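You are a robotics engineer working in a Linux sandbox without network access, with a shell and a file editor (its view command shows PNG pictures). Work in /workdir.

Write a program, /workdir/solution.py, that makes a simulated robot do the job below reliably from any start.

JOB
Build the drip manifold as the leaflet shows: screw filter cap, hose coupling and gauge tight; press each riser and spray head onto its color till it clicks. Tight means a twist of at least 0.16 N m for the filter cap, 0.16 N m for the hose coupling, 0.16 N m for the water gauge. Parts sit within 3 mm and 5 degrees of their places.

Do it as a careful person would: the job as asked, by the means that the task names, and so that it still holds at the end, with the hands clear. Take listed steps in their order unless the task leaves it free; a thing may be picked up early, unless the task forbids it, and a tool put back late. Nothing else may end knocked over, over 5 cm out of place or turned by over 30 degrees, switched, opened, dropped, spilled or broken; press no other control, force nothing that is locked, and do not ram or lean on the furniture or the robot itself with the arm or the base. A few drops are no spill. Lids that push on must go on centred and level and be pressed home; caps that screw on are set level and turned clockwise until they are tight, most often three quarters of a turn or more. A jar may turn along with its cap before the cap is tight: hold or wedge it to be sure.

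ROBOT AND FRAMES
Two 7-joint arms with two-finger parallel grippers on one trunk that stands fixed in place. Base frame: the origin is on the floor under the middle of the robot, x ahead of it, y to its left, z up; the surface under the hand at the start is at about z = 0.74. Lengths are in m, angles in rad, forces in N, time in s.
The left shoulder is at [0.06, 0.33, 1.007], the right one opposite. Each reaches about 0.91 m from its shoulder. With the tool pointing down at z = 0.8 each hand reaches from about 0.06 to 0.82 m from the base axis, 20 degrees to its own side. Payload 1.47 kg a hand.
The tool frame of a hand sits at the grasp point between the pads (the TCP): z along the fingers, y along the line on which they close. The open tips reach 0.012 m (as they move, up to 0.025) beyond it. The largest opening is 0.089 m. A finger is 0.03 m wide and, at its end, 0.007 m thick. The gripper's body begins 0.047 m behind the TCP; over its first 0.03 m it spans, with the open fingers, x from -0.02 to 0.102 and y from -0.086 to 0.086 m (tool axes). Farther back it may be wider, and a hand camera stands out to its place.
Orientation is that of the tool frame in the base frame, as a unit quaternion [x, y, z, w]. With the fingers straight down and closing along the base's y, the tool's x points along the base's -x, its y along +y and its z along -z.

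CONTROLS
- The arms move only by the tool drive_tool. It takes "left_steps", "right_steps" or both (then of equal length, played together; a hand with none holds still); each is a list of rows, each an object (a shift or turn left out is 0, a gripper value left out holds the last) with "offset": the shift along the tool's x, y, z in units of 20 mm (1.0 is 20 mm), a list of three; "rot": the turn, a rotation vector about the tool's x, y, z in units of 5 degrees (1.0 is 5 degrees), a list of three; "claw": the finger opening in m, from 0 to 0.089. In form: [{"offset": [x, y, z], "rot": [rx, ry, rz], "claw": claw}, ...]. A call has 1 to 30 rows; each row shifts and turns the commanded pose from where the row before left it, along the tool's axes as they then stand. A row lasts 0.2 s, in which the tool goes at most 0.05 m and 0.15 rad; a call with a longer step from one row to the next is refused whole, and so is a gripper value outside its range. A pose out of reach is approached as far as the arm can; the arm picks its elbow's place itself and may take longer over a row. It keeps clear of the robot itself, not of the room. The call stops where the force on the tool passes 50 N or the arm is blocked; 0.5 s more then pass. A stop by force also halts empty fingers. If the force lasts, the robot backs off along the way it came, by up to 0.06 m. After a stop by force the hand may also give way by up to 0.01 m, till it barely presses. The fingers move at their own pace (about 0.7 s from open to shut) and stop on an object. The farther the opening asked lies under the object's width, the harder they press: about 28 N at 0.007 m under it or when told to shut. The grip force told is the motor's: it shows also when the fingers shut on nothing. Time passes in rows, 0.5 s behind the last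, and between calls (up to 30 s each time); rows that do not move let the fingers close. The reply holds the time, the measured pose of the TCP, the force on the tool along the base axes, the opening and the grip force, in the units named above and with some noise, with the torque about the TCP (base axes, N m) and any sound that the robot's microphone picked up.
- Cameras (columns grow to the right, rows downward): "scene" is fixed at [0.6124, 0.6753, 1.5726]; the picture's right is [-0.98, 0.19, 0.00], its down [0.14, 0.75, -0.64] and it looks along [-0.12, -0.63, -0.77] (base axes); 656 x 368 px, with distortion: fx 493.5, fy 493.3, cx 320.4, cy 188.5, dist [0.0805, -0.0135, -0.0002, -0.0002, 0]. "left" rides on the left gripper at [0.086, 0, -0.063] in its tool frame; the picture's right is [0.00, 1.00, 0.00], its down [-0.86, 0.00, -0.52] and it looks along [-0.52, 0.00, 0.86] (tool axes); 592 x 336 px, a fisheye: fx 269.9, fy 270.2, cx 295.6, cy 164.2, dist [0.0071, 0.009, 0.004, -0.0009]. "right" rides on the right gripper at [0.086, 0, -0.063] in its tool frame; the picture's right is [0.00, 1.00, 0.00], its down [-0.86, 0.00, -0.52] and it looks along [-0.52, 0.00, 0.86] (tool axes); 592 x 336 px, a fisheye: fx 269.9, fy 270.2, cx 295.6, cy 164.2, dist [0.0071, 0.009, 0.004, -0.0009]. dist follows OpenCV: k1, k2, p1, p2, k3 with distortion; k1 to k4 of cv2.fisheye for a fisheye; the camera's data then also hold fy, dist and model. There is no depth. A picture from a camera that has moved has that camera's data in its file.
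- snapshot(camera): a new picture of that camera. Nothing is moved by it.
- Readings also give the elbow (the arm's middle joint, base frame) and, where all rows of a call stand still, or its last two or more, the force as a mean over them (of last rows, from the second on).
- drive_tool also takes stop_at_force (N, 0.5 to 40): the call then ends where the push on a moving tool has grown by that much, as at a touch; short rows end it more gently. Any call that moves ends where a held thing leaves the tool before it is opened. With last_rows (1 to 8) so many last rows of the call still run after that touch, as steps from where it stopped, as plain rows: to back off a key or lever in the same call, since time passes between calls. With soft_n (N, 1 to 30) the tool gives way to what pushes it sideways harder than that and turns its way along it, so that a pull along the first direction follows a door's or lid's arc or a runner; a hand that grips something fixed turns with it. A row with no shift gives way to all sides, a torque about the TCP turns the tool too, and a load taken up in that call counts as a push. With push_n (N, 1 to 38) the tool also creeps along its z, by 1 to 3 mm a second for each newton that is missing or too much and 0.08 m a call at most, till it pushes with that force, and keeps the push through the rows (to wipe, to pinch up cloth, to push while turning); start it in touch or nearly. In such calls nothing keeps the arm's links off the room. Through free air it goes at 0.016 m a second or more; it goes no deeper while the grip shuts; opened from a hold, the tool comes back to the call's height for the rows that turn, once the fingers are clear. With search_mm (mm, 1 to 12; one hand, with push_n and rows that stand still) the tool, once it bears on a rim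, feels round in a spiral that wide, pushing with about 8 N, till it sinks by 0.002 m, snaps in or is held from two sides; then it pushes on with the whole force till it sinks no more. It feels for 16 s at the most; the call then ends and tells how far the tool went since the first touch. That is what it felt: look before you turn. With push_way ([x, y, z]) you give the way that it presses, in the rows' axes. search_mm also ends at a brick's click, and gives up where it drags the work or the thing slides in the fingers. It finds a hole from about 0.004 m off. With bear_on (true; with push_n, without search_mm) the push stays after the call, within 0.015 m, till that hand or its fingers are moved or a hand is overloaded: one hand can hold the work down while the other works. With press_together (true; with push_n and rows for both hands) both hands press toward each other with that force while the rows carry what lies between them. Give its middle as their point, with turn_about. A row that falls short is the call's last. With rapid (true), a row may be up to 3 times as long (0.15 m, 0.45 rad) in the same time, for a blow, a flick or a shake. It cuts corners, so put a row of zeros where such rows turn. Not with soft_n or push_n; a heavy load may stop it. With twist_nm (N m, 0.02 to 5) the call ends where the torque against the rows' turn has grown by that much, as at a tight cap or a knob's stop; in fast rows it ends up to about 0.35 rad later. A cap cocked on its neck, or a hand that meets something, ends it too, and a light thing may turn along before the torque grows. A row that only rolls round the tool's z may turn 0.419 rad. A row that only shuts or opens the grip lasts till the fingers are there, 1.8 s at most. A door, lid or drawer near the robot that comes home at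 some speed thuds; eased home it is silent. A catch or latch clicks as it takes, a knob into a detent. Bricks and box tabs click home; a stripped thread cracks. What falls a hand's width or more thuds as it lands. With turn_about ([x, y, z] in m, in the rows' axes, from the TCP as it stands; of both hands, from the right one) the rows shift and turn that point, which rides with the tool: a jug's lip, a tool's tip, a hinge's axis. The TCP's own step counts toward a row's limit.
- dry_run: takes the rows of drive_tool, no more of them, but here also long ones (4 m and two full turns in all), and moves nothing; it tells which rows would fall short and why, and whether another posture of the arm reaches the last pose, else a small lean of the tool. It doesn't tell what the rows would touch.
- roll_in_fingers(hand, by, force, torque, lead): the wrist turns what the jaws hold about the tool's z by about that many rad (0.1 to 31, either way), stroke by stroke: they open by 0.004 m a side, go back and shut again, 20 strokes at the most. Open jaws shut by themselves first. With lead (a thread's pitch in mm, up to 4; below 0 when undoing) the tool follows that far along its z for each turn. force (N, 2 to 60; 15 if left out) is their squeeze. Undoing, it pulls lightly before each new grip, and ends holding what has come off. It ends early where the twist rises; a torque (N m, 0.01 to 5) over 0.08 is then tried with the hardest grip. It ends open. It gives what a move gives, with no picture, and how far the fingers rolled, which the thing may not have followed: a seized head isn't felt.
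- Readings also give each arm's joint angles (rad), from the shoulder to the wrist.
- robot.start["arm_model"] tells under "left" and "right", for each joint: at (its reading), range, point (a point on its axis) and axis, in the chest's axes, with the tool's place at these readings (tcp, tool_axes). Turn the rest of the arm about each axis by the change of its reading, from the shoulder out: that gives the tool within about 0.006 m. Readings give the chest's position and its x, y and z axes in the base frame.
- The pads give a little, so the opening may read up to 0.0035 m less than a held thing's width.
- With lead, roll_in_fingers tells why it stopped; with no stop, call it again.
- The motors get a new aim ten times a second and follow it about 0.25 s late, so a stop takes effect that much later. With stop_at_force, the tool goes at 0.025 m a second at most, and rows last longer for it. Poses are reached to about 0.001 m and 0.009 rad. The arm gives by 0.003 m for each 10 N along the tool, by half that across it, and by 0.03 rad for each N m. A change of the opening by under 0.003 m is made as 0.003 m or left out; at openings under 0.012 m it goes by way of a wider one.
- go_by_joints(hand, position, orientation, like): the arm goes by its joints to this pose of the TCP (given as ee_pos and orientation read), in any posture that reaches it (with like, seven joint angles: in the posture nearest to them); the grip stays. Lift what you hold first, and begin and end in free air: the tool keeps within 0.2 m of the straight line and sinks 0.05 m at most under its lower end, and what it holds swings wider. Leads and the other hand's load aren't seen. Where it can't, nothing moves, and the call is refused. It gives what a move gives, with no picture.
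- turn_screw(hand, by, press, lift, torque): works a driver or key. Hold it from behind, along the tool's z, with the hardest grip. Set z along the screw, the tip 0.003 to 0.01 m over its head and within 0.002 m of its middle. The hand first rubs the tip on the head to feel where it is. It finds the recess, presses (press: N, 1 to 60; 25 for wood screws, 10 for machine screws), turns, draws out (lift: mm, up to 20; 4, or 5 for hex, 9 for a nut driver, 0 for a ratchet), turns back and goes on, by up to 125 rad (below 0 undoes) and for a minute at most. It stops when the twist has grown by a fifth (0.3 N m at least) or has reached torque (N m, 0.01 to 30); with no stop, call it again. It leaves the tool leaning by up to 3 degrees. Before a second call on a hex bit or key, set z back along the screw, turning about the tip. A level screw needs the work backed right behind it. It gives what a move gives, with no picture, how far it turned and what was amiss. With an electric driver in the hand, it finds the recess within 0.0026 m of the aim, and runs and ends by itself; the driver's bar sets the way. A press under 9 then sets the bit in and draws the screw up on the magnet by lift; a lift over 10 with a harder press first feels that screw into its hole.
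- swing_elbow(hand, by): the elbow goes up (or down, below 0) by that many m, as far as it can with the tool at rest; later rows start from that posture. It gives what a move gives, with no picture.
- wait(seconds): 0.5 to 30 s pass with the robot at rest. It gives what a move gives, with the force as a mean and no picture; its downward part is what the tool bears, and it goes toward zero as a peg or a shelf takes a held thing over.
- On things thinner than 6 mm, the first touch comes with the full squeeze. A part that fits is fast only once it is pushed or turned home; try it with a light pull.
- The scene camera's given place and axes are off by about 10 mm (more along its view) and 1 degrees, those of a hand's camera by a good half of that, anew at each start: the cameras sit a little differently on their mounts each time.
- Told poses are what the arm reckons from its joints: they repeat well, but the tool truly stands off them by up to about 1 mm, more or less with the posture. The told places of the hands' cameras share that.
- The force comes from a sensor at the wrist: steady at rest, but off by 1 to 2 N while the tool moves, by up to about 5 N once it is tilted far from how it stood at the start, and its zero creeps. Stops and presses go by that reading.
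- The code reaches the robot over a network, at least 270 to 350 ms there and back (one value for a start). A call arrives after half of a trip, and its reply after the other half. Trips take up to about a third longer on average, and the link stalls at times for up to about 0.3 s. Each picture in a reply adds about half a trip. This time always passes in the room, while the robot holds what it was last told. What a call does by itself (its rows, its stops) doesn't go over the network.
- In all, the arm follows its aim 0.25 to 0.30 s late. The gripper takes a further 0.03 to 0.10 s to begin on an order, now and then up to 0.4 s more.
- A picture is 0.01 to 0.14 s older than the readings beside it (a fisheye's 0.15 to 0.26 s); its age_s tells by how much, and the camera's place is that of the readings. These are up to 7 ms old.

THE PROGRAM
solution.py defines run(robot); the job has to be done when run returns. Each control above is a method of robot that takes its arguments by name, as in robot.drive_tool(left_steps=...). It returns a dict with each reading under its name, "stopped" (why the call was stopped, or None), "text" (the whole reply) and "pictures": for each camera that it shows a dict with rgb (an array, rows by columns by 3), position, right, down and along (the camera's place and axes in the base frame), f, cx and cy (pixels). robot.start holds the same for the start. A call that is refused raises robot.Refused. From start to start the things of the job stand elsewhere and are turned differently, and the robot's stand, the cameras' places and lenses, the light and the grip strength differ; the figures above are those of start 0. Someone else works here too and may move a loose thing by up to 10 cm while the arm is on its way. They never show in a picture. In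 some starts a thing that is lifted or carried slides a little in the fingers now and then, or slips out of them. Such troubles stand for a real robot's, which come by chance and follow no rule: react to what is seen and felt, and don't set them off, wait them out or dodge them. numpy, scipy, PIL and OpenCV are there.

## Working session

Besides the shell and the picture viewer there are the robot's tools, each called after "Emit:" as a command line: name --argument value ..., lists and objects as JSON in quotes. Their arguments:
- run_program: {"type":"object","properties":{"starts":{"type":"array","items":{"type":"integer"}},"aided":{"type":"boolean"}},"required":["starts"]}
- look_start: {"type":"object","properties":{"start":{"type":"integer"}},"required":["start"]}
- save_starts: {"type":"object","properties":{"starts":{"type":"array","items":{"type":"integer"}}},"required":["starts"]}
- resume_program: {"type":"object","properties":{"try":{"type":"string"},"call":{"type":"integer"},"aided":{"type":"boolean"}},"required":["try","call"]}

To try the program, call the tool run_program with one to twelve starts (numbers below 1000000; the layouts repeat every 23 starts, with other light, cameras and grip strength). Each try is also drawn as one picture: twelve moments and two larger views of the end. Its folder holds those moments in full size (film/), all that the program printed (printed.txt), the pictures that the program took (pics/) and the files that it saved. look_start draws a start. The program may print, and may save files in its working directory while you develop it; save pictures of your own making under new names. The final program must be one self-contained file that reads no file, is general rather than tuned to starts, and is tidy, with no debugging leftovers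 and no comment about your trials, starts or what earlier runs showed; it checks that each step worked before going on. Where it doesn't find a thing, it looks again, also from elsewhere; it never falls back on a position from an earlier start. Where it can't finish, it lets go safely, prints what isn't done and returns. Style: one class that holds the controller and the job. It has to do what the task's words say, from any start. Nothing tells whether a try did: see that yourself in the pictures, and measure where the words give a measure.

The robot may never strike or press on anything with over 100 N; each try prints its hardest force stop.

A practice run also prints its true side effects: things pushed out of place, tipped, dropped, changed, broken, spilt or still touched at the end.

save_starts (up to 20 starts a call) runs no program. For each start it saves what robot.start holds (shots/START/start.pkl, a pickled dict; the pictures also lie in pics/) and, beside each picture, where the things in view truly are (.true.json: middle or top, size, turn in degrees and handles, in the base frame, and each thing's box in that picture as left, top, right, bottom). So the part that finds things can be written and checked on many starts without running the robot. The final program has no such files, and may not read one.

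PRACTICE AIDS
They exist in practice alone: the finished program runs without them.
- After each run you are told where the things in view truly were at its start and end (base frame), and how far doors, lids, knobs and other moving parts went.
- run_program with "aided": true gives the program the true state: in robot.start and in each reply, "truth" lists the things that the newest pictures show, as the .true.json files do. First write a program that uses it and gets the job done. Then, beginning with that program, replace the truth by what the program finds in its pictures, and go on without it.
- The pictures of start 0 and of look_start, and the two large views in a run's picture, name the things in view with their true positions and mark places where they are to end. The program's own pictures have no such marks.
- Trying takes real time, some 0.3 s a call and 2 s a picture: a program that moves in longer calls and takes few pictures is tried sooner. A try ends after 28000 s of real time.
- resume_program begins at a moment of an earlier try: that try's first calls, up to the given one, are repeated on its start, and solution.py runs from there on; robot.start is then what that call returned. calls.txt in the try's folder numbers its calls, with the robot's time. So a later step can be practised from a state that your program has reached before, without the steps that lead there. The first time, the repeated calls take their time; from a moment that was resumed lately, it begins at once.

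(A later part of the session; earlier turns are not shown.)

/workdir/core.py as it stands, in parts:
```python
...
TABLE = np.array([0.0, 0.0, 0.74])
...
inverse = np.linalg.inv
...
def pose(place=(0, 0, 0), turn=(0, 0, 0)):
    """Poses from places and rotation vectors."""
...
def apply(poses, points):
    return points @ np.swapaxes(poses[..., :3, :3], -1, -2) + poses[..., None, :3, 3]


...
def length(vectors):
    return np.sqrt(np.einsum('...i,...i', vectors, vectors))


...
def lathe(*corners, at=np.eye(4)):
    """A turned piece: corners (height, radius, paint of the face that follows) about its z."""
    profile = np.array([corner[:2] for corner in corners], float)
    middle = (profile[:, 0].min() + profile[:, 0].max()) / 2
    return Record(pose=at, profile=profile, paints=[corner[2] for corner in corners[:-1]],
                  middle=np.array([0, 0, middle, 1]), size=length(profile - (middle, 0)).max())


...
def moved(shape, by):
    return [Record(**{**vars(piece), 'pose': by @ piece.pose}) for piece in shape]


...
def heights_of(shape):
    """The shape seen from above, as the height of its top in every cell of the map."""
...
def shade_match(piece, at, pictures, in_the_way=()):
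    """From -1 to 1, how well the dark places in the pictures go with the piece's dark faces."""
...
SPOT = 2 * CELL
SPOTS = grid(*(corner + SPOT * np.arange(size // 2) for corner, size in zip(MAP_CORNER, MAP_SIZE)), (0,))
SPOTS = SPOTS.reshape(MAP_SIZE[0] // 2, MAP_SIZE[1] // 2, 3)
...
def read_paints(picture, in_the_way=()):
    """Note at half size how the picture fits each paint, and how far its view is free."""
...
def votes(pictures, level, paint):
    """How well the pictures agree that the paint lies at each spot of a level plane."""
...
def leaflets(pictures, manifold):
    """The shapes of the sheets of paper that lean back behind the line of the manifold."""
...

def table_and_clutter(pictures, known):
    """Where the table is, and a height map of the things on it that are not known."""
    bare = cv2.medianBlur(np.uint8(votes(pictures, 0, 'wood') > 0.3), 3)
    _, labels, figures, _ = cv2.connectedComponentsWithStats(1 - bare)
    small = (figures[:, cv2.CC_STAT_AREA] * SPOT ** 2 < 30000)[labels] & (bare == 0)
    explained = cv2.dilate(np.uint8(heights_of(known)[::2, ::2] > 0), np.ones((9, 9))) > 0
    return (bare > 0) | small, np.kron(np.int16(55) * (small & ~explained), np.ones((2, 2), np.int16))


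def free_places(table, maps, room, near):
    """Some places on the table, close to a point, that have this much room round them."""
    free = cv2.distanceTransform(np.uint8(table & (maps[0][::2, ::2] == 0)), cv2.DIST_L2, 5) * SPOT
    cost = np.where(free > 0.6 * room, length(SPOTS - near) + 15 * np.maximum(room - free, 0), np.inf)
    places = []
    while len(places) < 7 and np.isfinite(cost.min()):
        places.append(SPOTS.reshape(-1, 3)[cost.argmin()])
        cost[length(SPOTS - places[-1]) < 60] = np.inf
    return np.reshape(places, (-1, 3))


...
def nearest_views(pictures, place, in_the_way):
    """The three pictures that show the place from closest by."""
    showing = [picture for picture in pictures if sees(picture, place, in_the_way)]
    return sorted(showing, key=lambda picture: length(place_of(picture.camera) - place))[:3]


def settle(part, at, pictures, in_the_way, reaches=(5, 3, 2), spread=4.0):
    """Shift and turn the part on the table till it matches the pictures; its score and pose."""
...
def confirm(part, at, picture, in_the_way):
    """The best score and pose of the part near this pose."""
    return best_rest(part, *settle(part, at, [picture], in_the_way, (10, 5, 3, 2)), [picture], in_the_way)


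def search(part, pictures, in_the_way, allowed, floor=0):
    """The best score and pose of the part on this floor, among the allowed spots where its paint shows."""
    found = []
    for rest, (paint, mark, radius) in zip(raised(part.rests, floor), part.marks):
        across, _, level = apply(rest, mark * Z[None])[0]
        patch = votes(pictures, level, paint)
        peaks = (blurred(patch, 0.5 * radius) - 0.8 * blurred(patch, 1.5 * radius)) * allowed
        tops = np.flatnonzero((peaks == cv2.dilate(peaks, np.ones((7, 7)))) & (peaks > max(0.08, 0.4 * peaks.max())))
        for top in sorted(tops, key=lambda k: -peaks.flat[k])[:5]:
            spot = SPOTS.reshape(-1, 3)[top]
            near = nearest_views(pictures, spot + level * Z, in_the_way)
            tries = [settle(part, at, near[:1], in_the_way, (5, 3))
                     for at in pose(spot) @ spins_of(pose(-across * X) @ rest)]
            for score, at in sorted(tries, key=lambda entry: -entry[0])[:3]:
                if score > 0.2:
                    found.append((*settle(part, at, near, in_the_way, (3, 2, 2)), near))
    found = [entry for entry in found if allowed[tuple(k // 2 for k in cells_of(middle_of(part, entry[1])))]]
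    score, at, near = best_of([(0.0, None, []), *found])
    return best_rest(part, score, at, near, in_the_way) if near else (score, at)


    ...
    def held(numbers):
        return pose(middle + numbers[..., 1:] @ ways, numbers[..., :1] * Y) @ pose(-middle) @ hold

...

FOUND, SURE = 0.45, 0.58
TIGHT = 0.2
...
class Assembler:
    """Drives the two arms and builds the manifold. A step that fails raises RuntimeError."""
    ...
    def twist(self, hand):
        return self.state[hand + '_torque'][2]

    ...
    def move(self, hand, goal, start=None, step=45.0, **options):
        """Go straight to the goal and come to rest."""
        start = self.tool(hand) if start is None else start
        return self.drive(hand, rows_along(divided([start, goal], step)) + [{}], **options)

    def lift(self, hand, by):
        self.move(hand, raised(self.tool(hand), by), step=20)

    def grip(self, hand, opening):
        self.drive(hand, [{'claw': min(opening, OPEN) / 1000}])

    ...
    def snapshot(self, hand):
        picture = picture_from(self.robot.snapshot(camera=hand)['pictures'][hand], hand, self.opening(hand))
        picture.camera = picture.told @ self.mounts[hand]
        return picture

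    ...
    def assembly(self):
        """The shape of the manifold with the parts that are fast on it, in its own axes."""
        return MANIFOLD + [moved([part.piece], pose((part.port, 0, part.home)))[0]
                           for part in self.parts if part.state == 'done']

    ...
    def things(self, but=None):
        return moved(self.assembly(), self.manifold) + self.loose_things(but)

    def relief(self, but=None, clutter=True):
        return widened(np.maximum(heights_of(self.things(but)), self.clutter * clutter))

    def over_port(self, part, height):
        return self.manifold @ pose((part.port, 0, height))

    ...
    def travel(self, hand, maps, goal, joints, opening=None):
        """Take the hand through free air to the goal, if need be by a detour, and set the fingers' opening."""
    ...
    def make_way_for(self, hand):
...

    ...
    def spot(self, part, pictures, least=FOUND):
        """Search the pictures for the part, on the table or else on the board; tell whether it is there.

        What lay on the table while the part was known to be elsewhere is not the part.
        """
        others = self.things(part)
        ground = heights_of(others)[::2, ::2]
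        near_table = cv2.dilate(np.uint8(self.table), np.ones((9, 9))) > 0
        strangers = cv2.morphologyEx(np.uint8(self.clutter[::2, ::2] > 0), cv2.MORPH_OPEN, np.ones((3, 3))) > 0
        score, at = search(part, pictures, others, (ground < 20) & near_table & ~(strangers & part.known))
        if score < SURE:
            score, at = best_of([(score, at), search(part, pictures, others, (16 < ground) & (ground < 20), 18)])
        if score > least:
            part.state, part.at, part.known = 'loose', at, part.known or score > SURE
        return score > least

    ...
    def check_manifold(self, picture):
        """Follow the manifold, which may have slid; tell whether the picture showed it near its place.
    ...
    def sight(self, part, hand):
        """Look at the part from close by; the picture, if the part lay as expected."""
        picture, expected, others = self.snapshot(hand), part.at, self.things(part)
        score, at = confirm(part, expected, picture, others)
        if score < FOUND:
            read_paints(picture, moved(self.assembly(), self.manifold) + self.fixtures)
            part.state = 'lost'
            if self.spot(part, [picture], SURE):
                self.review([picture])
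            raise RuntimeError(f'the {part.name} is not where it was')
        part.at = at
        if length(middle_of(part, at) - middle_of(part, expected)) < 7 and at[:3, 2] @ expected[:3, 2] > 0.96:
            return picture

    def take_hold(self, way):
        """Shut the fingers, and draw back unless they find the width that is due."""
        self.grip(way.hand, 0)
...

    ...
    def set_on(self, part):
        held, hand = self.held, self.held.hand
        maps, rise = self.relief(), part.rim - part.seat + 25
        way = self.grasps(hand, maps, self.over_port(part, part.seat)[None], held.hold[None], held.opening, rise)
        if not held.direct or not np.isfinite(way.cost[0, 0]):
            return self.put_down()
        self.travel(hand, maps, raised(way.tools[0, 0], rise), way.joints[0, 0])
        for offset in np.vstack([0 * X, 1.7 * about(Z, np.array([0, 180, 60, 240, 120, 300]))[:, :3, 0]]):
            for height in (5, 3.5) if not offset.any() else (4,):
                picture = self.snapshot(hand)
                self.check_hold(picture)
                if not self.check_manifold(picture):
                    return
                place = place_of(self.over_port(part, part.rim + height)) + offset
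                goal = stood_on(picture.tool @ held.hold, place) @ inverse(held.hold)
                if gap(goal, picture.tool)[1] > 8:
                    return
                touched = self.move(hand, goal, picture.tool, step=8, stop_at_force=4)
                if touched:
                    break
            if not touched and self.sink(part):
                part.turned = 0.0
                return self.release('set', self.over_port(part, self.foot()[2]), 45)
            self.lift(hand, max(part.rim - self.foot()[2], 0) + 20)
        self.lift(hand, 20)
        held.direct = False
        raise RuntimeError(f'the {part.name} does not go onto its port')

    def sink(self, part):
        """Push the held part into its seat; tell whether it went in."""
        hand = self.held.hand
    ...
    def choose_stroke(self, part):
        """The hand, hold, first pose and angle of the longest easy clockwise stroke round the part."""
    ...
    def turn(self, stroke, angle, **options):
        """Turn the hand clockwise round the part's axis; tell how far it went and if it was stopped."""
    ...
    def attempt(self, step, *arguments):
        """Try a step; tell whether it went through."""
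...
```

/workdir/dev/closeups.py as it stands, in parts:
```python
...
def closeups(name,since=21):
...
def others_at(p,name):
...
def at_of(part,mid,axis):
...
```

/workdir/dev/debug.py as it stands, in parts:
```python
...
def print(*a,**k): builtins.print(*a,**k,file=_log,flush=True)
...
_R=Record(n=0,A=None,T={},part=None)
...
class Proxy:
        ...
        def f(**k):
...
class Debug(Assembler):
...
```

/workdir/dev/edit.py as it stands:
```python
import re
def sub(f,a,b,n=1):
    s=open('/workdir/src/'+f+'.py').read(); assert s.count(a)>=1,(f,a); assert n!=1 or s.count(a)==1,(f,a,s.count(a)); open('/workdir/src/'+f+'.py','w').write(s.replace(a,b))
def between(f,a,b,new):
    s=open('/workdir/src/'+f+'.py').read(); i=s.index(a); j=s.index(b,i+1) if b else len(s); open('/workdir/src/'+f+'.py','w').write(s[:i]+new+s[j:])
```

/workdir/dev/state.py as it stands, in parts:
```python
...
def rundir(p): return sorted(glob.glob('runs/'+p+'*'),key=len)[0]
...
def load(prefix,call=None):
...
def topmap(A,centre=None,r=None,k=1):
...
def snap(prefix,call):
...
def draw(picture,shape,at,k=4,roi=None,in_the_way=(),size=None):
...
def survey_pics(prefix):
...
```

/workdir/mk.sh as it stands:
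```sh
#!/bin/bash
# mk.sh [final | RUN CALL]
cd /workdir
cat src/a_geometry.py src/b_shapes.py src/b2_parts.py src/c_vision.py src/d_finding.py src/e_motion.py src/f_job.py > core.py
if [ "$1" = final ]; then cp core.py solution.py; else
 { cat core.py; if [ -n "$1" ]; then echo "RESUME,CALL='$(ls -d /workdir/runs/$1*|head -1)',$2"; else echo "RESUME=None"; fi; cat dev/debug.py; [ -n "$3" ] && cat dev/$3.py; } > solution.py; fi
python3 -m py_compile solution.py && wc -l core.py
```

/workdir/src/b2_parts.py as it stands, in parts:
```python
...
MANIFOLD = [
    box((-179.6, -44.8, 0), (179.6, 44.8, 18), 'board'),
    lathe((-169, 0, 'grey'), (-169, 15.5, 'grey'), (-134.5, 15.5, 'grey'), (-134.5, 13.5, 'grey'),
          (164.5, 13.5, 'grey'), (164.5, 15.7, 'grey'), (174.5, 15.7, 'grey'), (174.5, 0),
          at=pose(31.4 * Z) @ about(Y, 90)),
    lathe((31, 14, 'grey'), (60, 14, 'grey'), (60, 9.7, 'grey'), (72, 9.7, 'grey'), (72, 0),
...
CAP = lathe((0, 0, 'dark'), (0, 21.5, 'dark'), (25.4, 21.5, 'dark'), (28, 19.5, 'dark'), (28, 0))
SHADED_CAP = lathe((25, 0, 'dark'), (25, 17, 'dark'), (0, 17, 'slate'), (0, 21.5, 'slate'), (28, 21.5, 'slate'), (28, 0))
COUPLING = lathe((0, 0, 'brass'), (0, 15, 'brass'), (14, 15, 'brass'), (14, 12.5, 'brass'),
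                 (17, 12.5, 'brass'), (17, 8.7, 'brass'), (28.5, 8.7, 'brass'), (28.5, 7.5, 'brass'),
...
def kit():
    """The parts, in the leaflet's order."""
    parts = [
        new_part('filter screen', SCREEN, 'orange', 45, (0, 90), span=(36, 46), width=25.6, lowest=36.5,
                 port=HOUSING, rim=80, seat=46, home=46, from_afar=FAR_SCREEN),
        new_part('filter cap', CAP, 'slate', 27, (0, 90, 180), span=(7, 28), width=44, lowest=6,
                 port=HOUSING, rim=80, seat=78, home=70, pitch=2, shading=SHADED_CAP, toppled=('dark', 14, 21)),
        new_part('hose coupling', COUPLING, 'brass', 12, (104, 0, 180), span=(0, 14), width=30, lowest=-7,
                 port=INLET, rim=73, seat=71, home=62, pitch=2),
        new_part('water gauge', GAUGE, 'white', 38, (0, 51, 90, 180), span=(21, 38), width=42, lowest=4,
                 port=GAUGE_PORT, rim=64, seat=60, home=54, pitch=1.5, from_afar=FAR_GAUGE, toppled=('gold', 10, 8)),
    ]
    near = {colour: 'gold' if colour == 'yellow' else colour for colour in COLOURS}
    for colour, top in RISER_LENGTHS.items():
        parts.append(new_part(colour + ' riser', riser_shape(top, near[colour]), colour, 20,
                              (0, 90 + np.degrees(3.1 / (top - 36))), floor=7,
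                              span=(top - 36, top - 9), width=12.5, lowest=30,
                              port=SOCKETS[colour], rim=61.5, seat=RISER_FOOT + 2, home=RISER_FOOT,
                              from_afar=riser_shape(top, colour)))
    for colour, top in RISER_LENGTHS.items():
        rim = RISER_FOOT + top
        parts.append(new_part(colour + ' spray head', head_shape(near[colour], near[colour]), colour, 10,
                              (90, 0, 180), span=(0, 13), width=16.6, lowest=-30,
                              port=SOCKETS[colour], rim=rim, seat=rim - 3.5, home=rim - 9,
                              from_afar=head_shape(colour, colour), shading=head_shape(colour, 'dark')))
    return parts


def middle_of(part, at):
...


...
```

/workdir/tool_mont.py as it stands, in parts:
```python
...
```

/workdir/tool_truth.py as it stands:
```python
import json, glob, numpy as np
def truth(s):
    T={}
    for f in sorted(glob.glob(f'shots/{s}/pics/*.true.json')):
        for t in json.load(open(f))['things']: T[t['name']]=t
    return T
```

```bash
cd /workdir && cat > v/t.py <<'E'
exec(open('dev/state.py').read()); exec(open('dev/closeups.py').read())
cap=kit()[1]
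out=[];ims=[]
for run,call,score,mid,axis,true in closeups('filter cap',21):
    if score<.45 or axis[2]<.9: continue
    p=snap(run,call); o=others_at(p,'filter cap'); at=at_of(cap,mid,axis)
    s,a=settle(cap,at,[p],o,(10,5,3,2)); f,b=settle(cap,pose(mid*(1,1,0))@cap.rests[2],[p],o,(6,3,2))
    out.append((s-f,run[:12],call,round(s,2),round(f,2),round(shade_match(cap.shading,b,[p],o),2),draw(p,[cap.piece],a,size=220)))
out.sort(key=lambda e:e[0])
for e in out[:12]: print(e[1:6])
print(np.sort([e[5] for e in out]))
cv2.imwrite('v/a.png',np.vstack([np.hstack([e[6] for e in out[k:k+6]]) for k in (0,6)]))
E
./py v/t.py
```

```text
('022_start50', 75, np.float64(0.61), np.float64(0.69), np.float64(0.23))
('027_start50', 75, np.float64(0.62), np.float64(0.7), np.float64(0.27))
('022_start53', 72, np.float64(0.46), np.float64(0.53), np.float64(0.38))
('027_start19', 75, np.float64(0.61), np.float64(0.67), np.float64(0.09))
('022_start53', 74, np.float64(0.45), np.float64(0.5), np.float64(0.56))
('027_start50', 73, np.float64(0.73), np.float64(0.76), np.float64(0.0))
('021_start1', 75, np.float64(0.73), np.float64(0.76), np.float64(0.42))
('022_start50', 73, np.float64(0.73), np.float64(0.75), np.float64(-0.01))
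('027_start47', 73, np.float64(0.76), np.float64(0.77), np.float64(0.62))
('021_start1', 77, np.float64(0.67), np.float64(0.68), np.float64(0.58))
('021_start0', 75, np.float64(0.59), np.float64(0.59), np.float64(0.33))
('027_start18', 74, np.float64(0.78), np.float64(0.77), np.float64(0.36))
[-0.62 -0.57 -0.52 -0.51 -0.49 -0.43 -0.42 -0.35 -0.34 -0.34 -0.31 -0.29 -0.29 -0.22 -0.21 -0.2  -0.15 -0.15 -0.14 -0.13 -0.12 -0.12 -0.11 -0.1  -0.09 -0.07 -0.07 -0.01 -0.01  0.    0.03  0.08  0.09
  0.09  0.12  0.14  0.16  0.17  0.23  0.25  0.27  0.27  0.29  0.31  0.33  0.36  0.38  0.4   0.42  0.42  0.43  0.56  0.58  0.61  0.62  0.65  0.65]
```

View /workdir/v/a.png

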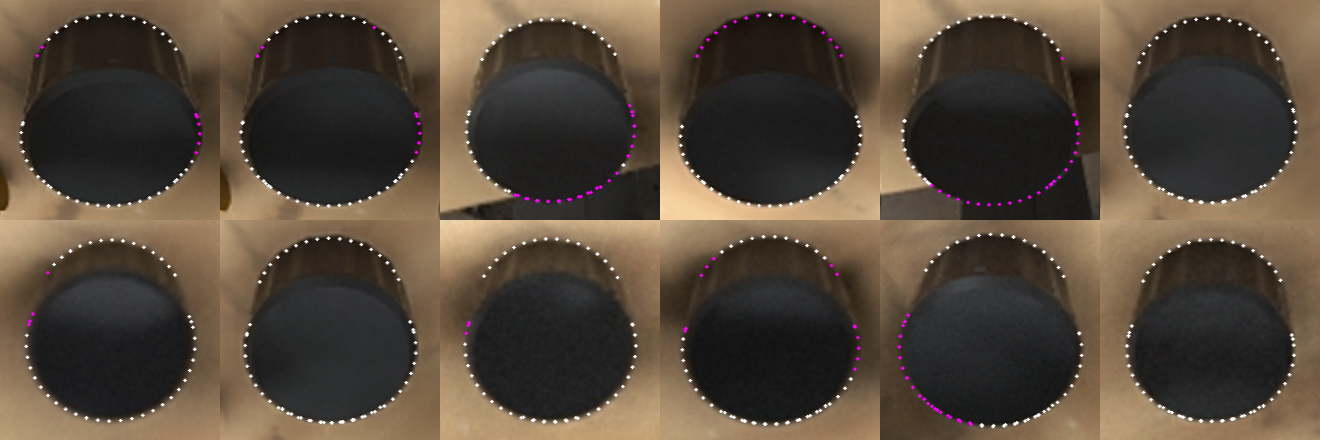

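```bash
cd /workdir && cat > v/e.py <<'E'
exec(open('dev/edit.py').read())
between('b2_parts',"SHADED_CAP","COUPLING = lathe(","")
sub('b2_parts',"(0, 90, 180), span=(7, 28)","(0, 90), span=(7, 28)")
sub('b2_parts'," shading=SHADED_CAP,","")
sub('f_job',"""        held.direct = False
        raise RuntimeError(f'the {part.name} does not go onto its port')""","""        held.direct = False
        if part.piece is CAP:
            # Its two ends look alike, so it is likely the wrong way round.
            held.hold, part.at = np.array([held.hold, part.at]) @ pose(part.top * Z, np.pi * X)
        raise RuntimeError(f'the {part.name} does not go onto its port')""")
E
python3 v/e.py && ./mk.sh && cat > v/t.py <<'E'
exec(open('dev/state.py').read()); exec(open('dev/closeups.py').read())
A=load('028_start8',166); cap=A.P['filter cap']; cap.known=True
for c in (147,150,154,157,160,163,166,173,175):
    p=snap('028_start8',c); read_paints(p,moved(A.assembly(),A.manifold)+A.fixtures); t=time.time()
    ok=A.spot(cap,[p]); s,at=confirm(cap,cap.at,p,A.things(cap)); print(c,ok,'%.2f'%s,middle_of(cap,at),at[:3,2],'%.1f'%(time.time()-t))
for run in ('027_start15','027_start17','027_start19','027_start20','027_start22','027_start47','025_start11','025_start12','025_start9','022_start53'):
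    A,P=survey_pics(run); want={q.name:q.at for q in A.parts}
    A.fixtures=leaflets(P,A.manifold)
    for q in A.parts: q.state='lost'; q.known=False
    for p in P: read_paints(p,A.things())
    o=A.things(); ground=heights_of(o)[::2,::2]; ok=(ground<20)&(cv2.dilate(np.uint8(A.table),np.ones((9,9)))>0); line=''
    for q in A.parts[:3]:
        s,at=search(q,P,o,ok); m=middle_of(q,want[q.name]); s2,at2=search(q,P,o,ok&(length(SPOTS-m*(1,1,0))>45))
        line+=' | %.2f %4.1f %.2f  2nd %.2f'%(s,length(middle_of(q,at)-m),at[:3,2]@want[q.name][:3,2],s2)
    print(run,line)
E
./py v/t.py
```

```text
1706 core.py
147 True 0.89 [484.98 358.55  21.5 ] [0.96 0.27 0.  ] 0.3
150 True 0.75 [485.68 358.5   21.5 ] [0.96 0.27 0.  ] 0.3
154 True 0.85 [485.48 358.18  21.5 ] [0.96 0.27 0.  ] 0.3
157 True 0.84 [485.36 358.71  21.5 ] [0.96 0.27 0.  ] 0.3
160 True 0.84 [485.51 358.72  21.5 ] [0.96 0.28 0.  ] 0.3
163 True 0.75 [485.55 358.61  21.5 ] [0.96 0.27 0.  ] 0.3
166 True 0.87 [485.4  358.61  21.5 ] [0.96 0.27 0.  ] 0.3
173 True 0.59 [477.5 354.8  21.5] [0.08 1.   0.  ] 0.4
175 True 0.68 [485.77 359.22  21.5 ] [0.95 0.31 0.  ] 0.4Traceback (most recent call last):
  File "/workdir/v/t.py", line 8, in <module>
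    A.fixtures=leaflets(P,A.manifold)
               ~~~~~~~~^^^^^^^^^^^^^^
  File "<string>", line 779, in leaflets
  File "<string>", line 779, in <genexpr>
  File "<string>", line 779, in <genexpr>
  File "<string>", line 725, in sightings
AttributeError: 'types.SimpleNamespace' object has no attribute 'depth'
```

```bash
cd /workdir && cat > v/t.py <<'E'
exec(open('dev/state.py').read()); exec(open('dev/closeups.py').read())
for run in ('027_start15','027_start16','027_start17','027_start18','027_start19','027_start20','027_start21','027_start22','027_start47','027_start50','025_start11','025_start12','025_start9','025_start8','025_start10','025_start14','022_start53'):
    A,P=survey_pics(run); want={q.name:q.at for q in A.parts}
    for p in P: read_paints(p)
    A.fixtures=leaflets(P,A.manifold)
    for q in A.parts: q.state='lost'; q.known=False
    for p in P: read_paints(p,A.things())
    o=A.things(); ground=heights_of(o)[::2,::2]; ok=(ground<20)&(cv2.dilate(np.uint8(A.table),np.ones((9,9)))>0); line=''
    T=truth(int(run.split('start')[1])%23)
    for q in A.parts[:3]:
        s,at=search(q,P,o,ok); m=1000*(np.array(T[q.name]['centre'])-TABLE); s2,at2=search(q,P,o,ok&(length(SPOTS-m*(1,1,0))>45))
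        line+=' | %.2f %4.1f %5.2f  2nd %.2f'%(s,length(middle_of(q,at)-m),at[2,2],s2)
    print(run,line)
E
./py v/t.py
```

```text
027_start15  | 0.73  0.9  1.00  2nd 0.36 | 0.91  1.0  1.00  2nd 0.61 | 0.73  0.3 -0.24  2nd 0.50
027_start16  | 0.73  1.4  1.00  2nd 0.36 | 0.83  2.1  1.00  2nd 0.52 | 0.76  1.1 -0.24  2nd 0.60
027_start17  | 0.61  1.1  1.00  2nd 0.40 | 0.80  1.9  1.00  2nd 0.53 | 0.68  1.3 -0.24  2nd 0.53
027_start18  | 0.73  1.5  1.00  2nd 0.37 | 0.83  1.1  1.00  2nd 0.58 | 0.74  0.8 -0.24  2nd 0.50
027_start19  | 0.70  2.4  1.00  2nd 0.39 | 0.88  0.9  1.00  2nd 0.56 | 0.74  1.0 -0.24  2nd 0.51
027_start20  | 0.62  4.5  1.00  2nd 0.48 | 0.79  4.0  1.00  2nd 0.55 | 0.66  2.6 -0.24  2nd 0.50
027_start21  | 0.70  1.3  1.00  2nd 0.37 | 0.94  0.8  1.00  2nd 0.60 | 0.66  1.3 -0.24  2nd 0.50
027_start22  | 0.67  0.5  1.00  2nd 0.37 | 0.87  0.6  1.00  2nd 0.61 | 0.80  1.4 -0.24  2nd 0.55
027_start47  | 0.70  1.8  1.00  2nd 0.37 | 0.88  0.8  1.00  2nd 0.60 | 0.74  0.3 -0.24  2nd 0.58
027_start50  | 0.66  0.6  1.00  2nd 0.37 | 0.84  1.5  1.00  2nd 0.59 | 0.76  1.0 -0.24  2nd 0.50
025_start11  | 0.57  2.6  1.00  2nd 0.30 | 0.88  1.0  1.00  2nd 0.61 | 0.77  1.1 -0.24  2nd 0.45
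025_start12  | 0.71  1.6  1.00  2nd 0.39 | 0.82  1.3  1.00  2nd 0.59 | 0.76  1.2 -0.24  2nd 0.54
025_start9  | 0.71  1.4  1.00  2nd 0.37 | 0.83  0.8  1.00  2nd 0.53 | 0.77  0.5 -0.24  2nd 0.52
025_start8  | 0.71  0.8  1.00  2nd 0.37 | 0.89  0.9  1.00  2nd 0.68 | 0.75  0.5 -0.24  2nd 0.50
025_start10  | 0.79  1.3  1.00  2nd 0.40 | 0.91  0.7  1.00  2nd 0.59 | 0.71  2.0 -0.24  2nd 0.57
025_start14  | 0.61  0.2  1.00  2nd 0.37 | 0.85  0.3  1.00  2nd 0.64 | 0.83  1.3 -0.24  2nd 0.49
022_start53  | 0.73  1.4  1.00  2nd 0.38 | 0.64 543.0  0.00  2nd 0.64 | 0.71  0.9 -0.24  2nd 0.52
```

```bash
cd /workdir && cat > v/t.py <<'E'
exec(open('dev/state.py').read()); exec(open('dev/closeups.py').read())
ims=[]
for run in ('027_start15','027_start16','027_start21','027_start22','027_start47','025_start11','025_start8','025_start14','022_start53'):
    A,P=survey_pics(run); want={q.name:(q.state,q.at) for q in A.parts}; fx=A.fixtures
    for p in P: read_paints(p,moved(MANIFOLD,A.manifold)+fx)
    strangers = cv2.morphologyEx(np.uint8(A.clutter[::2, ::2] > 0), cv2.MORPH_OPEN, np.ones((3, 3))) > 0
    T=truth(int(run.split('start')[1])%23); line=''; col=[]
    for q in A.parts[1:4]:
        o=A.things(q); ground=heights_of(o)[::2,::2]; ok=(ground<20)&(cv2.dilate(np.uint8(A.table),np.ones((9,9)))>0)
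        m=1000*(np.array(T[q.name]['centre'])-TABLE); s2,at2=search(q,P,o,ok&~strangers&(length(SPOTS-m*(1,1,0))>45))
        line+=' | %.2f %s'%(s2,None if at2 is None else (apply(inverse(A.manifold),middle_of(q,at2)[None])[0].round(),at2[2,2].round(1)))
        col.append(np.zeros((160,160,3),np.uint8) if at2 is None else draw(nearest_views(P,middle_of(q,at2),o)[0],[q.piece],at2,size=160,roi=((0,0,15),30))[:160,:160])
    ims.append(np.vstack(col)); print(run,line.replace('array','').replace('np.float64',''))
cv2.imwrite('v/a.png',np.hstack(ims))
E
./py v/t.py
```

```text
027_start15  | 0.36 (([-478., -272.,   22.]), (0.0)) | 0.40 (([-402., -154.,   13.]), (-0.2)) | 0.46 (([-426.,  -13.,   19.]), (1.0))
027_start16  | 0.40 (([-538.,  -16.,   14.]), (1.0)) | 0.60 (([-339.,  358.,   13.]), (-0.2)) | 0.45 (([-451.,   78.,   19.]), (1.0))
027_start21  | 0.40 (([ -63., -245.,   22.]), (0.0)) | 0.46 (([-454.,  -77.,   13.]), (-0.2)) | 0.47 (([-453.,   -1.,   19.]), (1.0))
027_start22  | 0.35 (([-207.,  384.,   21.]), (0.0)) | 0.55 (([-423.,  368.,   13.]), (-0.2)) | 0.43 (([-428.,    6.,   19.]), (1.0))
027_start47  | 0.59 (([-532.,  -80.,   21.]), (0.0)) | 0.58 (([-247., -393.,   13.]), (-0.2)) | 0.50 (([-241., -384.,   16.]), (0.6))
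025_start11  | 0.49 (([-441., -242.,   21.]), (0.0)) | 0.45 (([  31., -531.,   13.]), (-0.2)) | 0.55 (([  39., -541.,   16.]), (0.6))
025_start8  | 0.34 (([-153.,  384.,   22.]), (0.0)) | 0.47 (([-400., -120.,   20.]), (1.0)) | 0.48 (([-401.,   36.,   19.]), (1.0))
025_start14  | 0.32 (([-100., -241.,   21.]), (0.0)) | 0.43 (([-435., -131.,   13.]), (-0.2)) | 0.39 (([-443.,   13.,   19.]), (1.0))
022_start53  | 0.63 (([-277.,  443.,   22.]), (0.0)) | 0.47 (([-549.,  380.,   13.]), (-0.2)) | 0.46 (([-455.,   15.,   19.]), (1.0))
```

View /workdir/v/a.png

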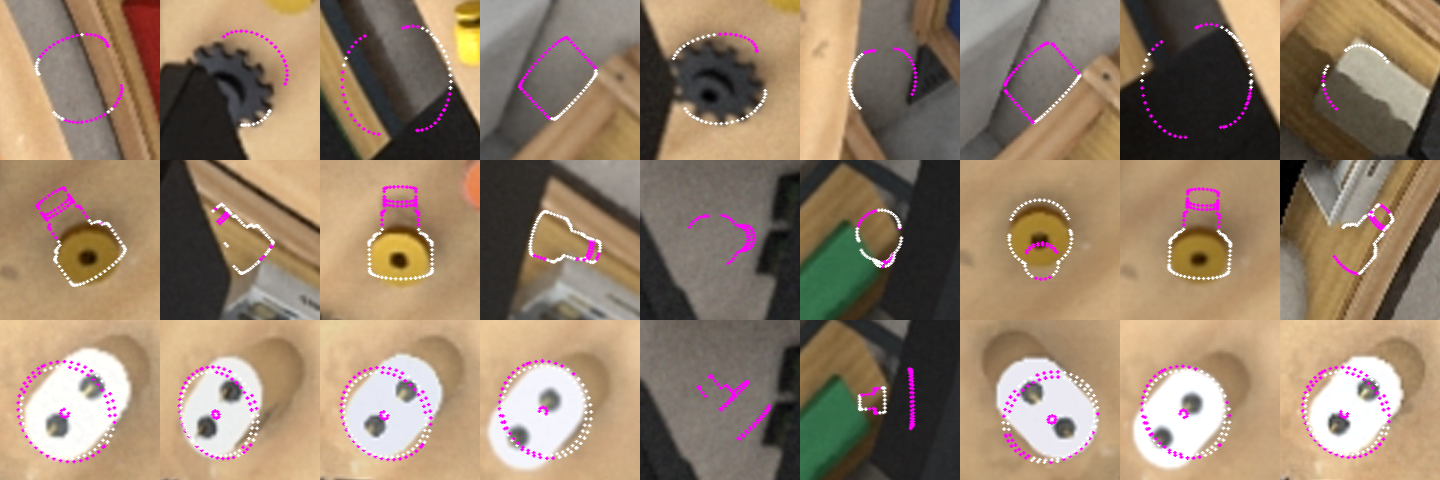

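```bash
cd /workdir && cat > v/t.py <<'E'
exec(open('dev/state.py').read())
ims=[]
for run in ('027_start15','027_start16','027_start47','025_start11','025_start8','022_start53'):
    first=min(int(f.split('_')[-1][:-4]) for f in glob.glob(rundir(run)+'/state_*.pkl')); A=load(run,first)
    im=topmap(A); T=truth(int(run.split('start')[1])%23)
    ims.append(cv2.resize(im,None,fx=.72,fy=.72,interpolation=cv2.INTER_AREA))
cv2.imwrite('v/a.png',np.vstack([np.hstack(ims[:3]),np.hstack(ims[3:])]))
E
./py v/t.py
```

```text
(no output)
```

View /workdir/v/a.png

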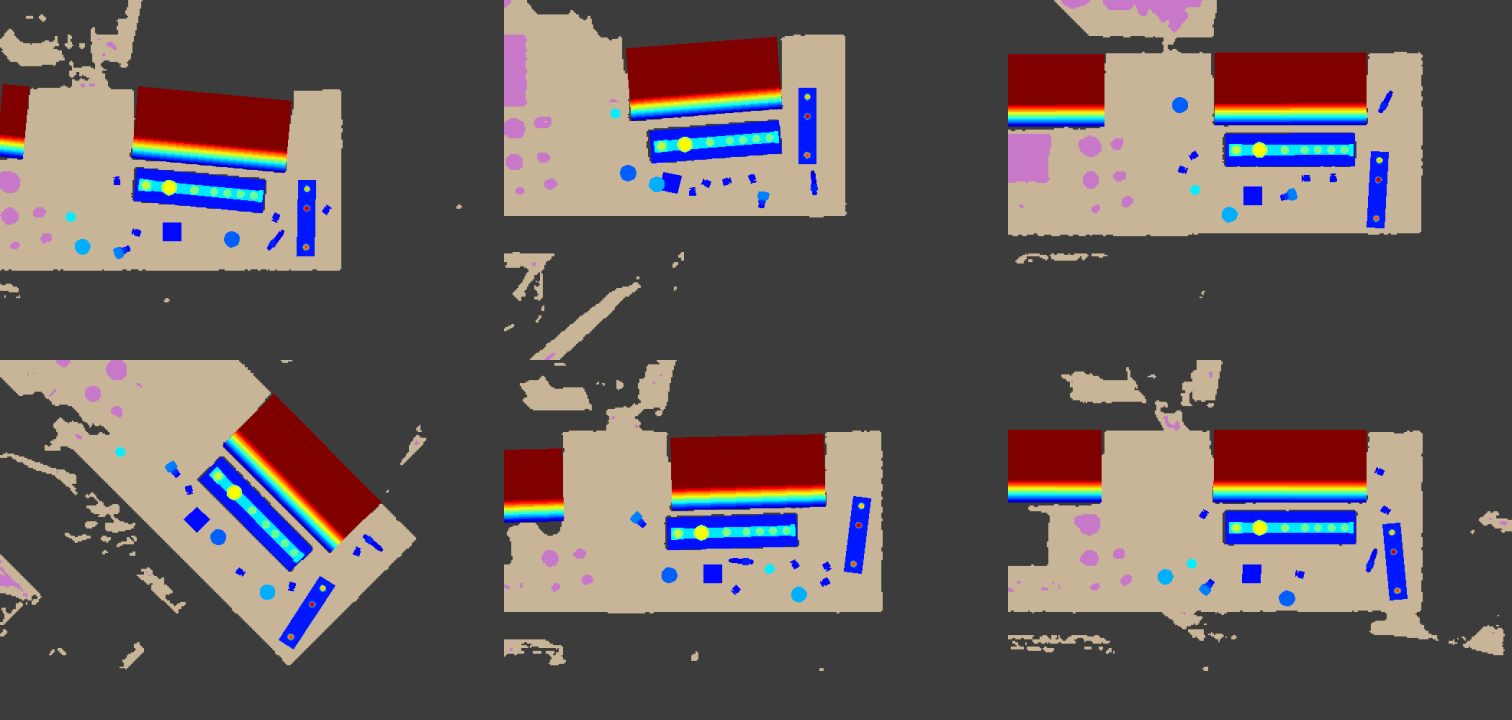

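```bash
cd /workdir && cat > v/e.py <<'E'
exec(open('dev/edit.py').read())
between('d_finding',"def table_and_clutter","def free_places",'''def grown(mask, by):
    """The mask of spots with a border of this width added, or taken off if it is below 0."""
    disc = cv2.getStructuringElement(cv2.MORPH_ELLIPSE, (2 * int(abs(by) / SPOT) + 1,) * 2)
    return (cv2.dilate if by > 0 else cv2.erode)(np.uint8(mask), disc) > 0


def table_and_clutter(pictures, known):
    """Where the table is, and a height map of the things on it that are not known."""
    bare = cv2.medianBlur(np.uint8(votes(pictures, 0, 'wood') > 0.3), 3)
    _, labels, figures, _ = cv2.connectedComponentsWithStats(1 - bare)
    small = (figures[:, cv2.CC_STAT_AREA] * SPOT ** 2 < 30000)[labels] & (bare == 0)
    explained = grown(heights_of(known)[::2, ::2] > 0, 20)
    _, labels, figures, _ = cv2.connectedComponentsWithStats(np.uint8(grown((bare > 0) | small | explained, -48)))
    table = grown(labels == 1 + figures[1:, cv2.CC_STAT_AREA].argmax(), 68) & ((bare > 0) | small)
    return table, np.kron(np.int16(55) * (small & ~explained), np.ones((2, 2), np.int16))


''')
sub('e_motion',"""        near_table = cv2.dilate(np.uint8(self.table), np.ones((9, 9))) > 0
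        strangers = cv2.morphologyEx(np.uint8(self.clutter[::2, ::2] > 0), cv2.MORPH_OPEN, np.ones((3, 3))) > 0
        score, at = search(part, pictures, others, (ground < 20) & near_table & ~(strangers & part.known))
""","""        strangers = grown(grown(self.clutter[::2, ::2] > 0, -4), 20) & part.known
        in_reach = np.any([length(SPOTS - arm.points[0]) < 900 for arm in self.arms.values()], 0)
        score, at = search(part, pictures, others, (ground < 20) & grown(self.table, 16) & in_reach & ~strangers)
""")
sub('d_finding',"""                    found.append((*settle(part, at, near, in_the_way, (3, 2, 2)), near))
""","""                    score, at = settle(part, at, near, in_the_way, (3, 2, 2))
                    found.append((score * (1 if part.known or paint == part.paint else 0.8), at, near))
""")
E
python3 v/e.py && ./mk.sh && cat > v/t.py <<'E'
exec(open('dev/state.py').read()); exec(open('dev/closeups.py').read())
ims=[]
_s=search; L=[]
def search(*a): r=_s(*a); L.append(r); return r
for run in ('027_start15','027_start16','027_start21','027_start22','027_start47','025_start11','025_start8','025_start14','022_start53'):
    A,P=survey_pics(run); want={q.name:(q.state,q.at) for q in A.parts}; fx=A.fixtures
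    for p in P: read_paints(p,moved(MANIFOLD,A.manifold)+fx)
    A.table=table=table_and_clutter(P,moved(MANIFOLD,A.manifold)+fx[:-2])[0]
    T=truth(int(run.split('start')[1])%23); line=''; ims.append(cv2.resize(topmap(A),None,fx=.6,fy=.6,interpolation=cv2.INTER_AREA))
    for q in A.parts[:4]:
        m=1000*(np.array(T[q.name]['centre'])-TABLE)
        q.known=False; A.table=table; L.clear(); A.spot(q,P); s,at=L[0]
        q.known=True; A.table=table&(length(SPOTS-m*(1,1,0))>60); L.clear(); A.spot(q,P,2); s2,at2=L[0]
        line+=' | %.2f %.0f  %.2f %s'%(s,length(middle_of(q,at)-m),s2,None if at2 is None else apply(inverse(A.manifold),middle_of(q,at2)[None])[0,:2].round())
    print(run,line)
cv2.imwrite('v/a.png',np.vstack([np.hstack(ims[k:k+3]) for k in (0,3,6)]))
E
./py v/t.py
```

```text
1715 core.py
027_start15  | 0.73 1  0.23 [-460. -174.] | 0.91 1  0.36 [-478. -272.] | 0.73 0  0.52 [-293.  280.] | 0.91 0  0.46 [-426.  -13.]
027_start16  | 0.73 1  0.25 [-509.  -79.] | 0.83 2  0.34 [-148. -206.] | 0.76 1  0.33 [ 85. -31.] | 0.83 2  0.38 [ 127. -145.]
027_start21  | 0.70 1  0.24 [-504. -152.] | 0.94 1  0.40 [ -63. -245.] | 0.66 1  0.21 [ -69. -192.] | 0.90 1  0.47 [-453.   -1.]
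027_start22  | 0.68 0  0.25 [-476. -156.] | 0.87 1  0.33 [ 203. -202.] | 0.80 1  0.33 [-326.  282.] | 0.86 0  0.43 [-428.    6.]
027_start47  | 0.70 2  0.36 [-793. -161.] | 0.88 1  0.45 [-616.   13.] | 0.74 0  0.23 [-265.  -20.] | 0.90 1  0.41 [-443.   15.]
025_start11  | 0.57 3  0.32 [ 31. -33.] | 0.88 1  0.49 [-441. -242.] | 0.77 1  0.50 [-458. -143.] | 0.85 1  0.50 [  74. -138.]
025_start8  | 0.71 1  0.26 [-465. -117.] | 0.89 1  0.31 [425. -26.] | 0.75 1  0.23 [ 245. -143.] | 0.83 1  0.48 [-401.   36.]
025_start14  | 0.61 0  0.29 [-506. -138.] | 0.85 0  0.32 [  99. -239.] | 0.83 1  0.25 [-310.  272.] | 0.87 1  0.39 [-443.   13.]
022_start53  | 0.73 1  0.26 [-503. -148.] | 0.51 543  0.44 [-523. -246.] | 0.71 1  0.34 [ 82. -35.] | 0.90 1  0.46 [-455.   15.]
```

View /workdir/v/a.png

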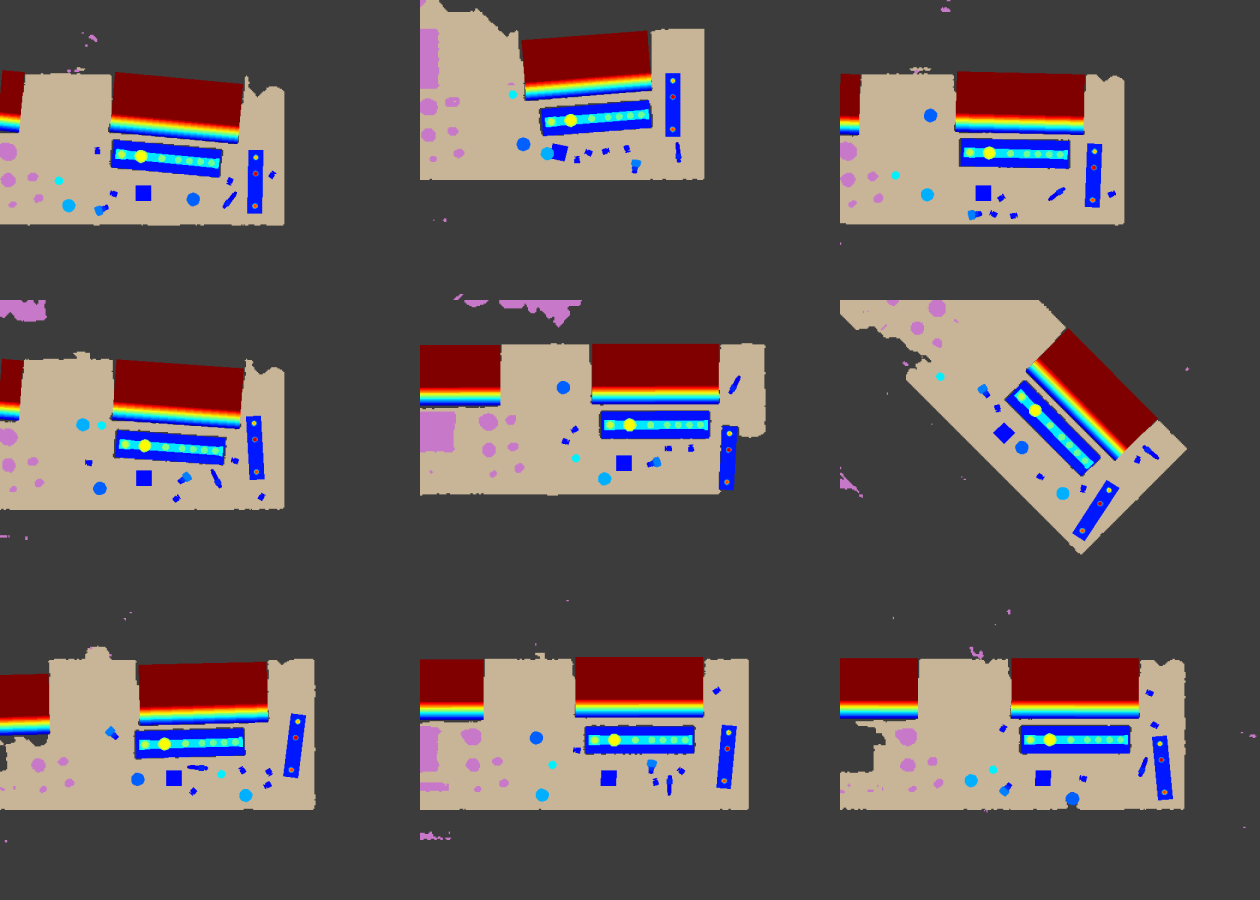

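```bash
cd /workdir && cat > v/e.py <<'E'
exec(open('dev/edit.py').read())
sub('d_finding',"| small | explained, -48)))","| small | explained, -16)))")
sub('d_finding',"argmax(), 68) &","argmax(), 24) &")
sub('e_motion',"""        score, at = search(part, pictures, others, (ground < 20) & grown(self.table, 16) & in_reach & ~strangers)
""","""        on_table = grown(grown(self.table, 68), -52) & in_reach & ~strangers
        score, at = search(part, pictures, others, (ground < 20) & on_table)
""")
E
python3 v/e.py && ./mk.sh && ./py v/t.py
```

```text
1716 core.py
027_start15  | 0.73 1  0.73 [-350. -107.] | 0.91 1  0.91 [ 102. -127.] | 0.73 0  0.73 [-198. -188.] | 0.91 0  0.91 [-310. -186.]
027_start16  | 0.73 1  0.73 [-270.  101.] | 0.83 2  0.83 [-249.  -67.] | 0.76 1  0.76 [ 117. -171.] | 0.83 2  0.83 [-172. -105.]
027_start21  | 0.70 1  0.70 [-396.  -82.] | 0.94 1  0.94 [-284.  121.] | 0.66 1  0.66 [-128. -206.] | 0.90 1  0.90 [-289. -144.]
027_start22  | 0.68 0  0.68 [-233.   57.] | 0.87 1  0.87 [-225. -153.] | 0.80 1  0.80 [  53. -101.] | 0.86 0  0.86 [-296.   55.]
027_start47  | 0.70 2  0.70 [-264. -111.] | 0.88 1  0.88 [-306.  125.] | 0.74 0  0.74 [  -6. -127.] | 0.90 1  0.90 [-169. -180.]
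025_start11  | 0.57 3  0.57 [-388. -145.] | 0.88 1  0.88 [ -29. -119.] | 0.77 1  0.77 [-248.  -76.] | 0.85 1  0.85 [ 176. -130.]
025_start8  | 0.71 1  0.71 [ 101. -106.] | 0.89 1  0.89 [-177. -115.] | 0.75 1  0.75 [-257.   39.] | 0.83 1  0.83 [ 181. -178.]
025_start14  | 0.61 0  0.61 [-291.  -83.] | 0.85 0  0.85 [-345.    8.] | 0.83 1  0.83 [ 39. -90.] | 0.87 1  0.87 [-326. -183.]
022_start53  | 0.73 1  0.73 [-274.  -99.] | 0.51 1  0.51 [  -9. -196.] | 0.71 1  0.71 [-230. -163.] | 0.90 1  0.90 [-347. -136.]
```

View /workdir/v/a.png

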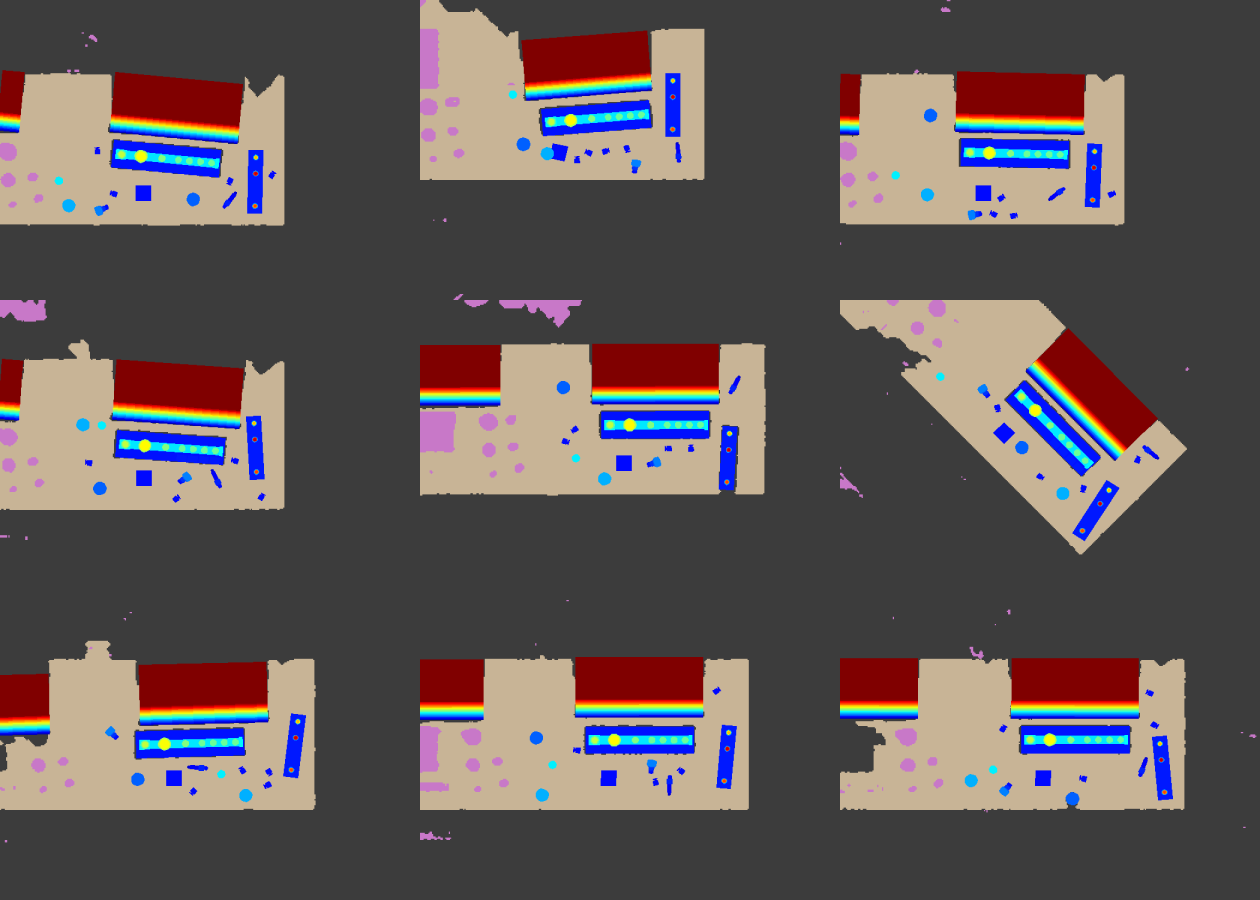

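```bash
cd /workdir && cat > v/e.py <<'E'
exec(open('dev/edit.py').read())
sub('d_finding',"paint == part.paint else 0.8)","paint == part.paint else 0.6)")
sub('e_motion',"FOUND, SURE = 0.45, 0.58","FAINT, FOUND, SURE = 0.37, 0.45, 0.58")
sub('f_job',"""        if score < FOUND:
            read_paints""","""        unmoved = length(middle_of(part, at) - middle_of(part, expected)) < 7 and at[:3, 2] @ expected[:3, 2] > 0.96
        if score < (FAINT if unmoved else FOUND):
            read_paints""")
sub('f_job',"""        if length(middle_of(part, at) - middle_of(part, expected)) < 7 and at[:3, 2] @ expected[:3, 2] > 0.96:
            return picture
""","""        return picture if unmoved else None
""")
E
python3 v/e.py; cat > dev/retest.py <<'E'

_fit=Assembler.fit
def _retest(s,part):
    _R.part=part
    stroke=s.choose_stroke(part); hand=stroke.hand
    first=lambda foot: s.over_port(part,foot)@stroke.spin@inverse(stroke.hold)
    s.make_way_for(hand); s.travel(hand,s.relief(),first(part.seat+25),stroke.joints,stroke.opening)
    p=s.snapshot(hand); s.check_manifold(p); s.move(hand,first(part.home),p.tool,step=10,stop_at_force=5)
    idle=s.twist(hand); s.take_hold(stroke); out=[]
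    for k in range(8):
        s.snapshot(hand); t=_R.now.get(part.name); out.append((round(s.twist(hand)-idle,3),t and t['yaw']))
        if out[-1][0]>.17: break
        s.turn(stroke,0.012)
    s.grip(hand,stroke.opening); s.lift(hand,45); print('RETEST',part.name,out)
def fit(s,part):
    r=_fit(s,part)
    if r and part.name=='water gauge':
        for q in s.parts[1:4]: s.attempt(_retest,s,q)
    return r
Debug.fit=fit
E
./mk.sh "" "" retest
```

```text
1716 core.py
```

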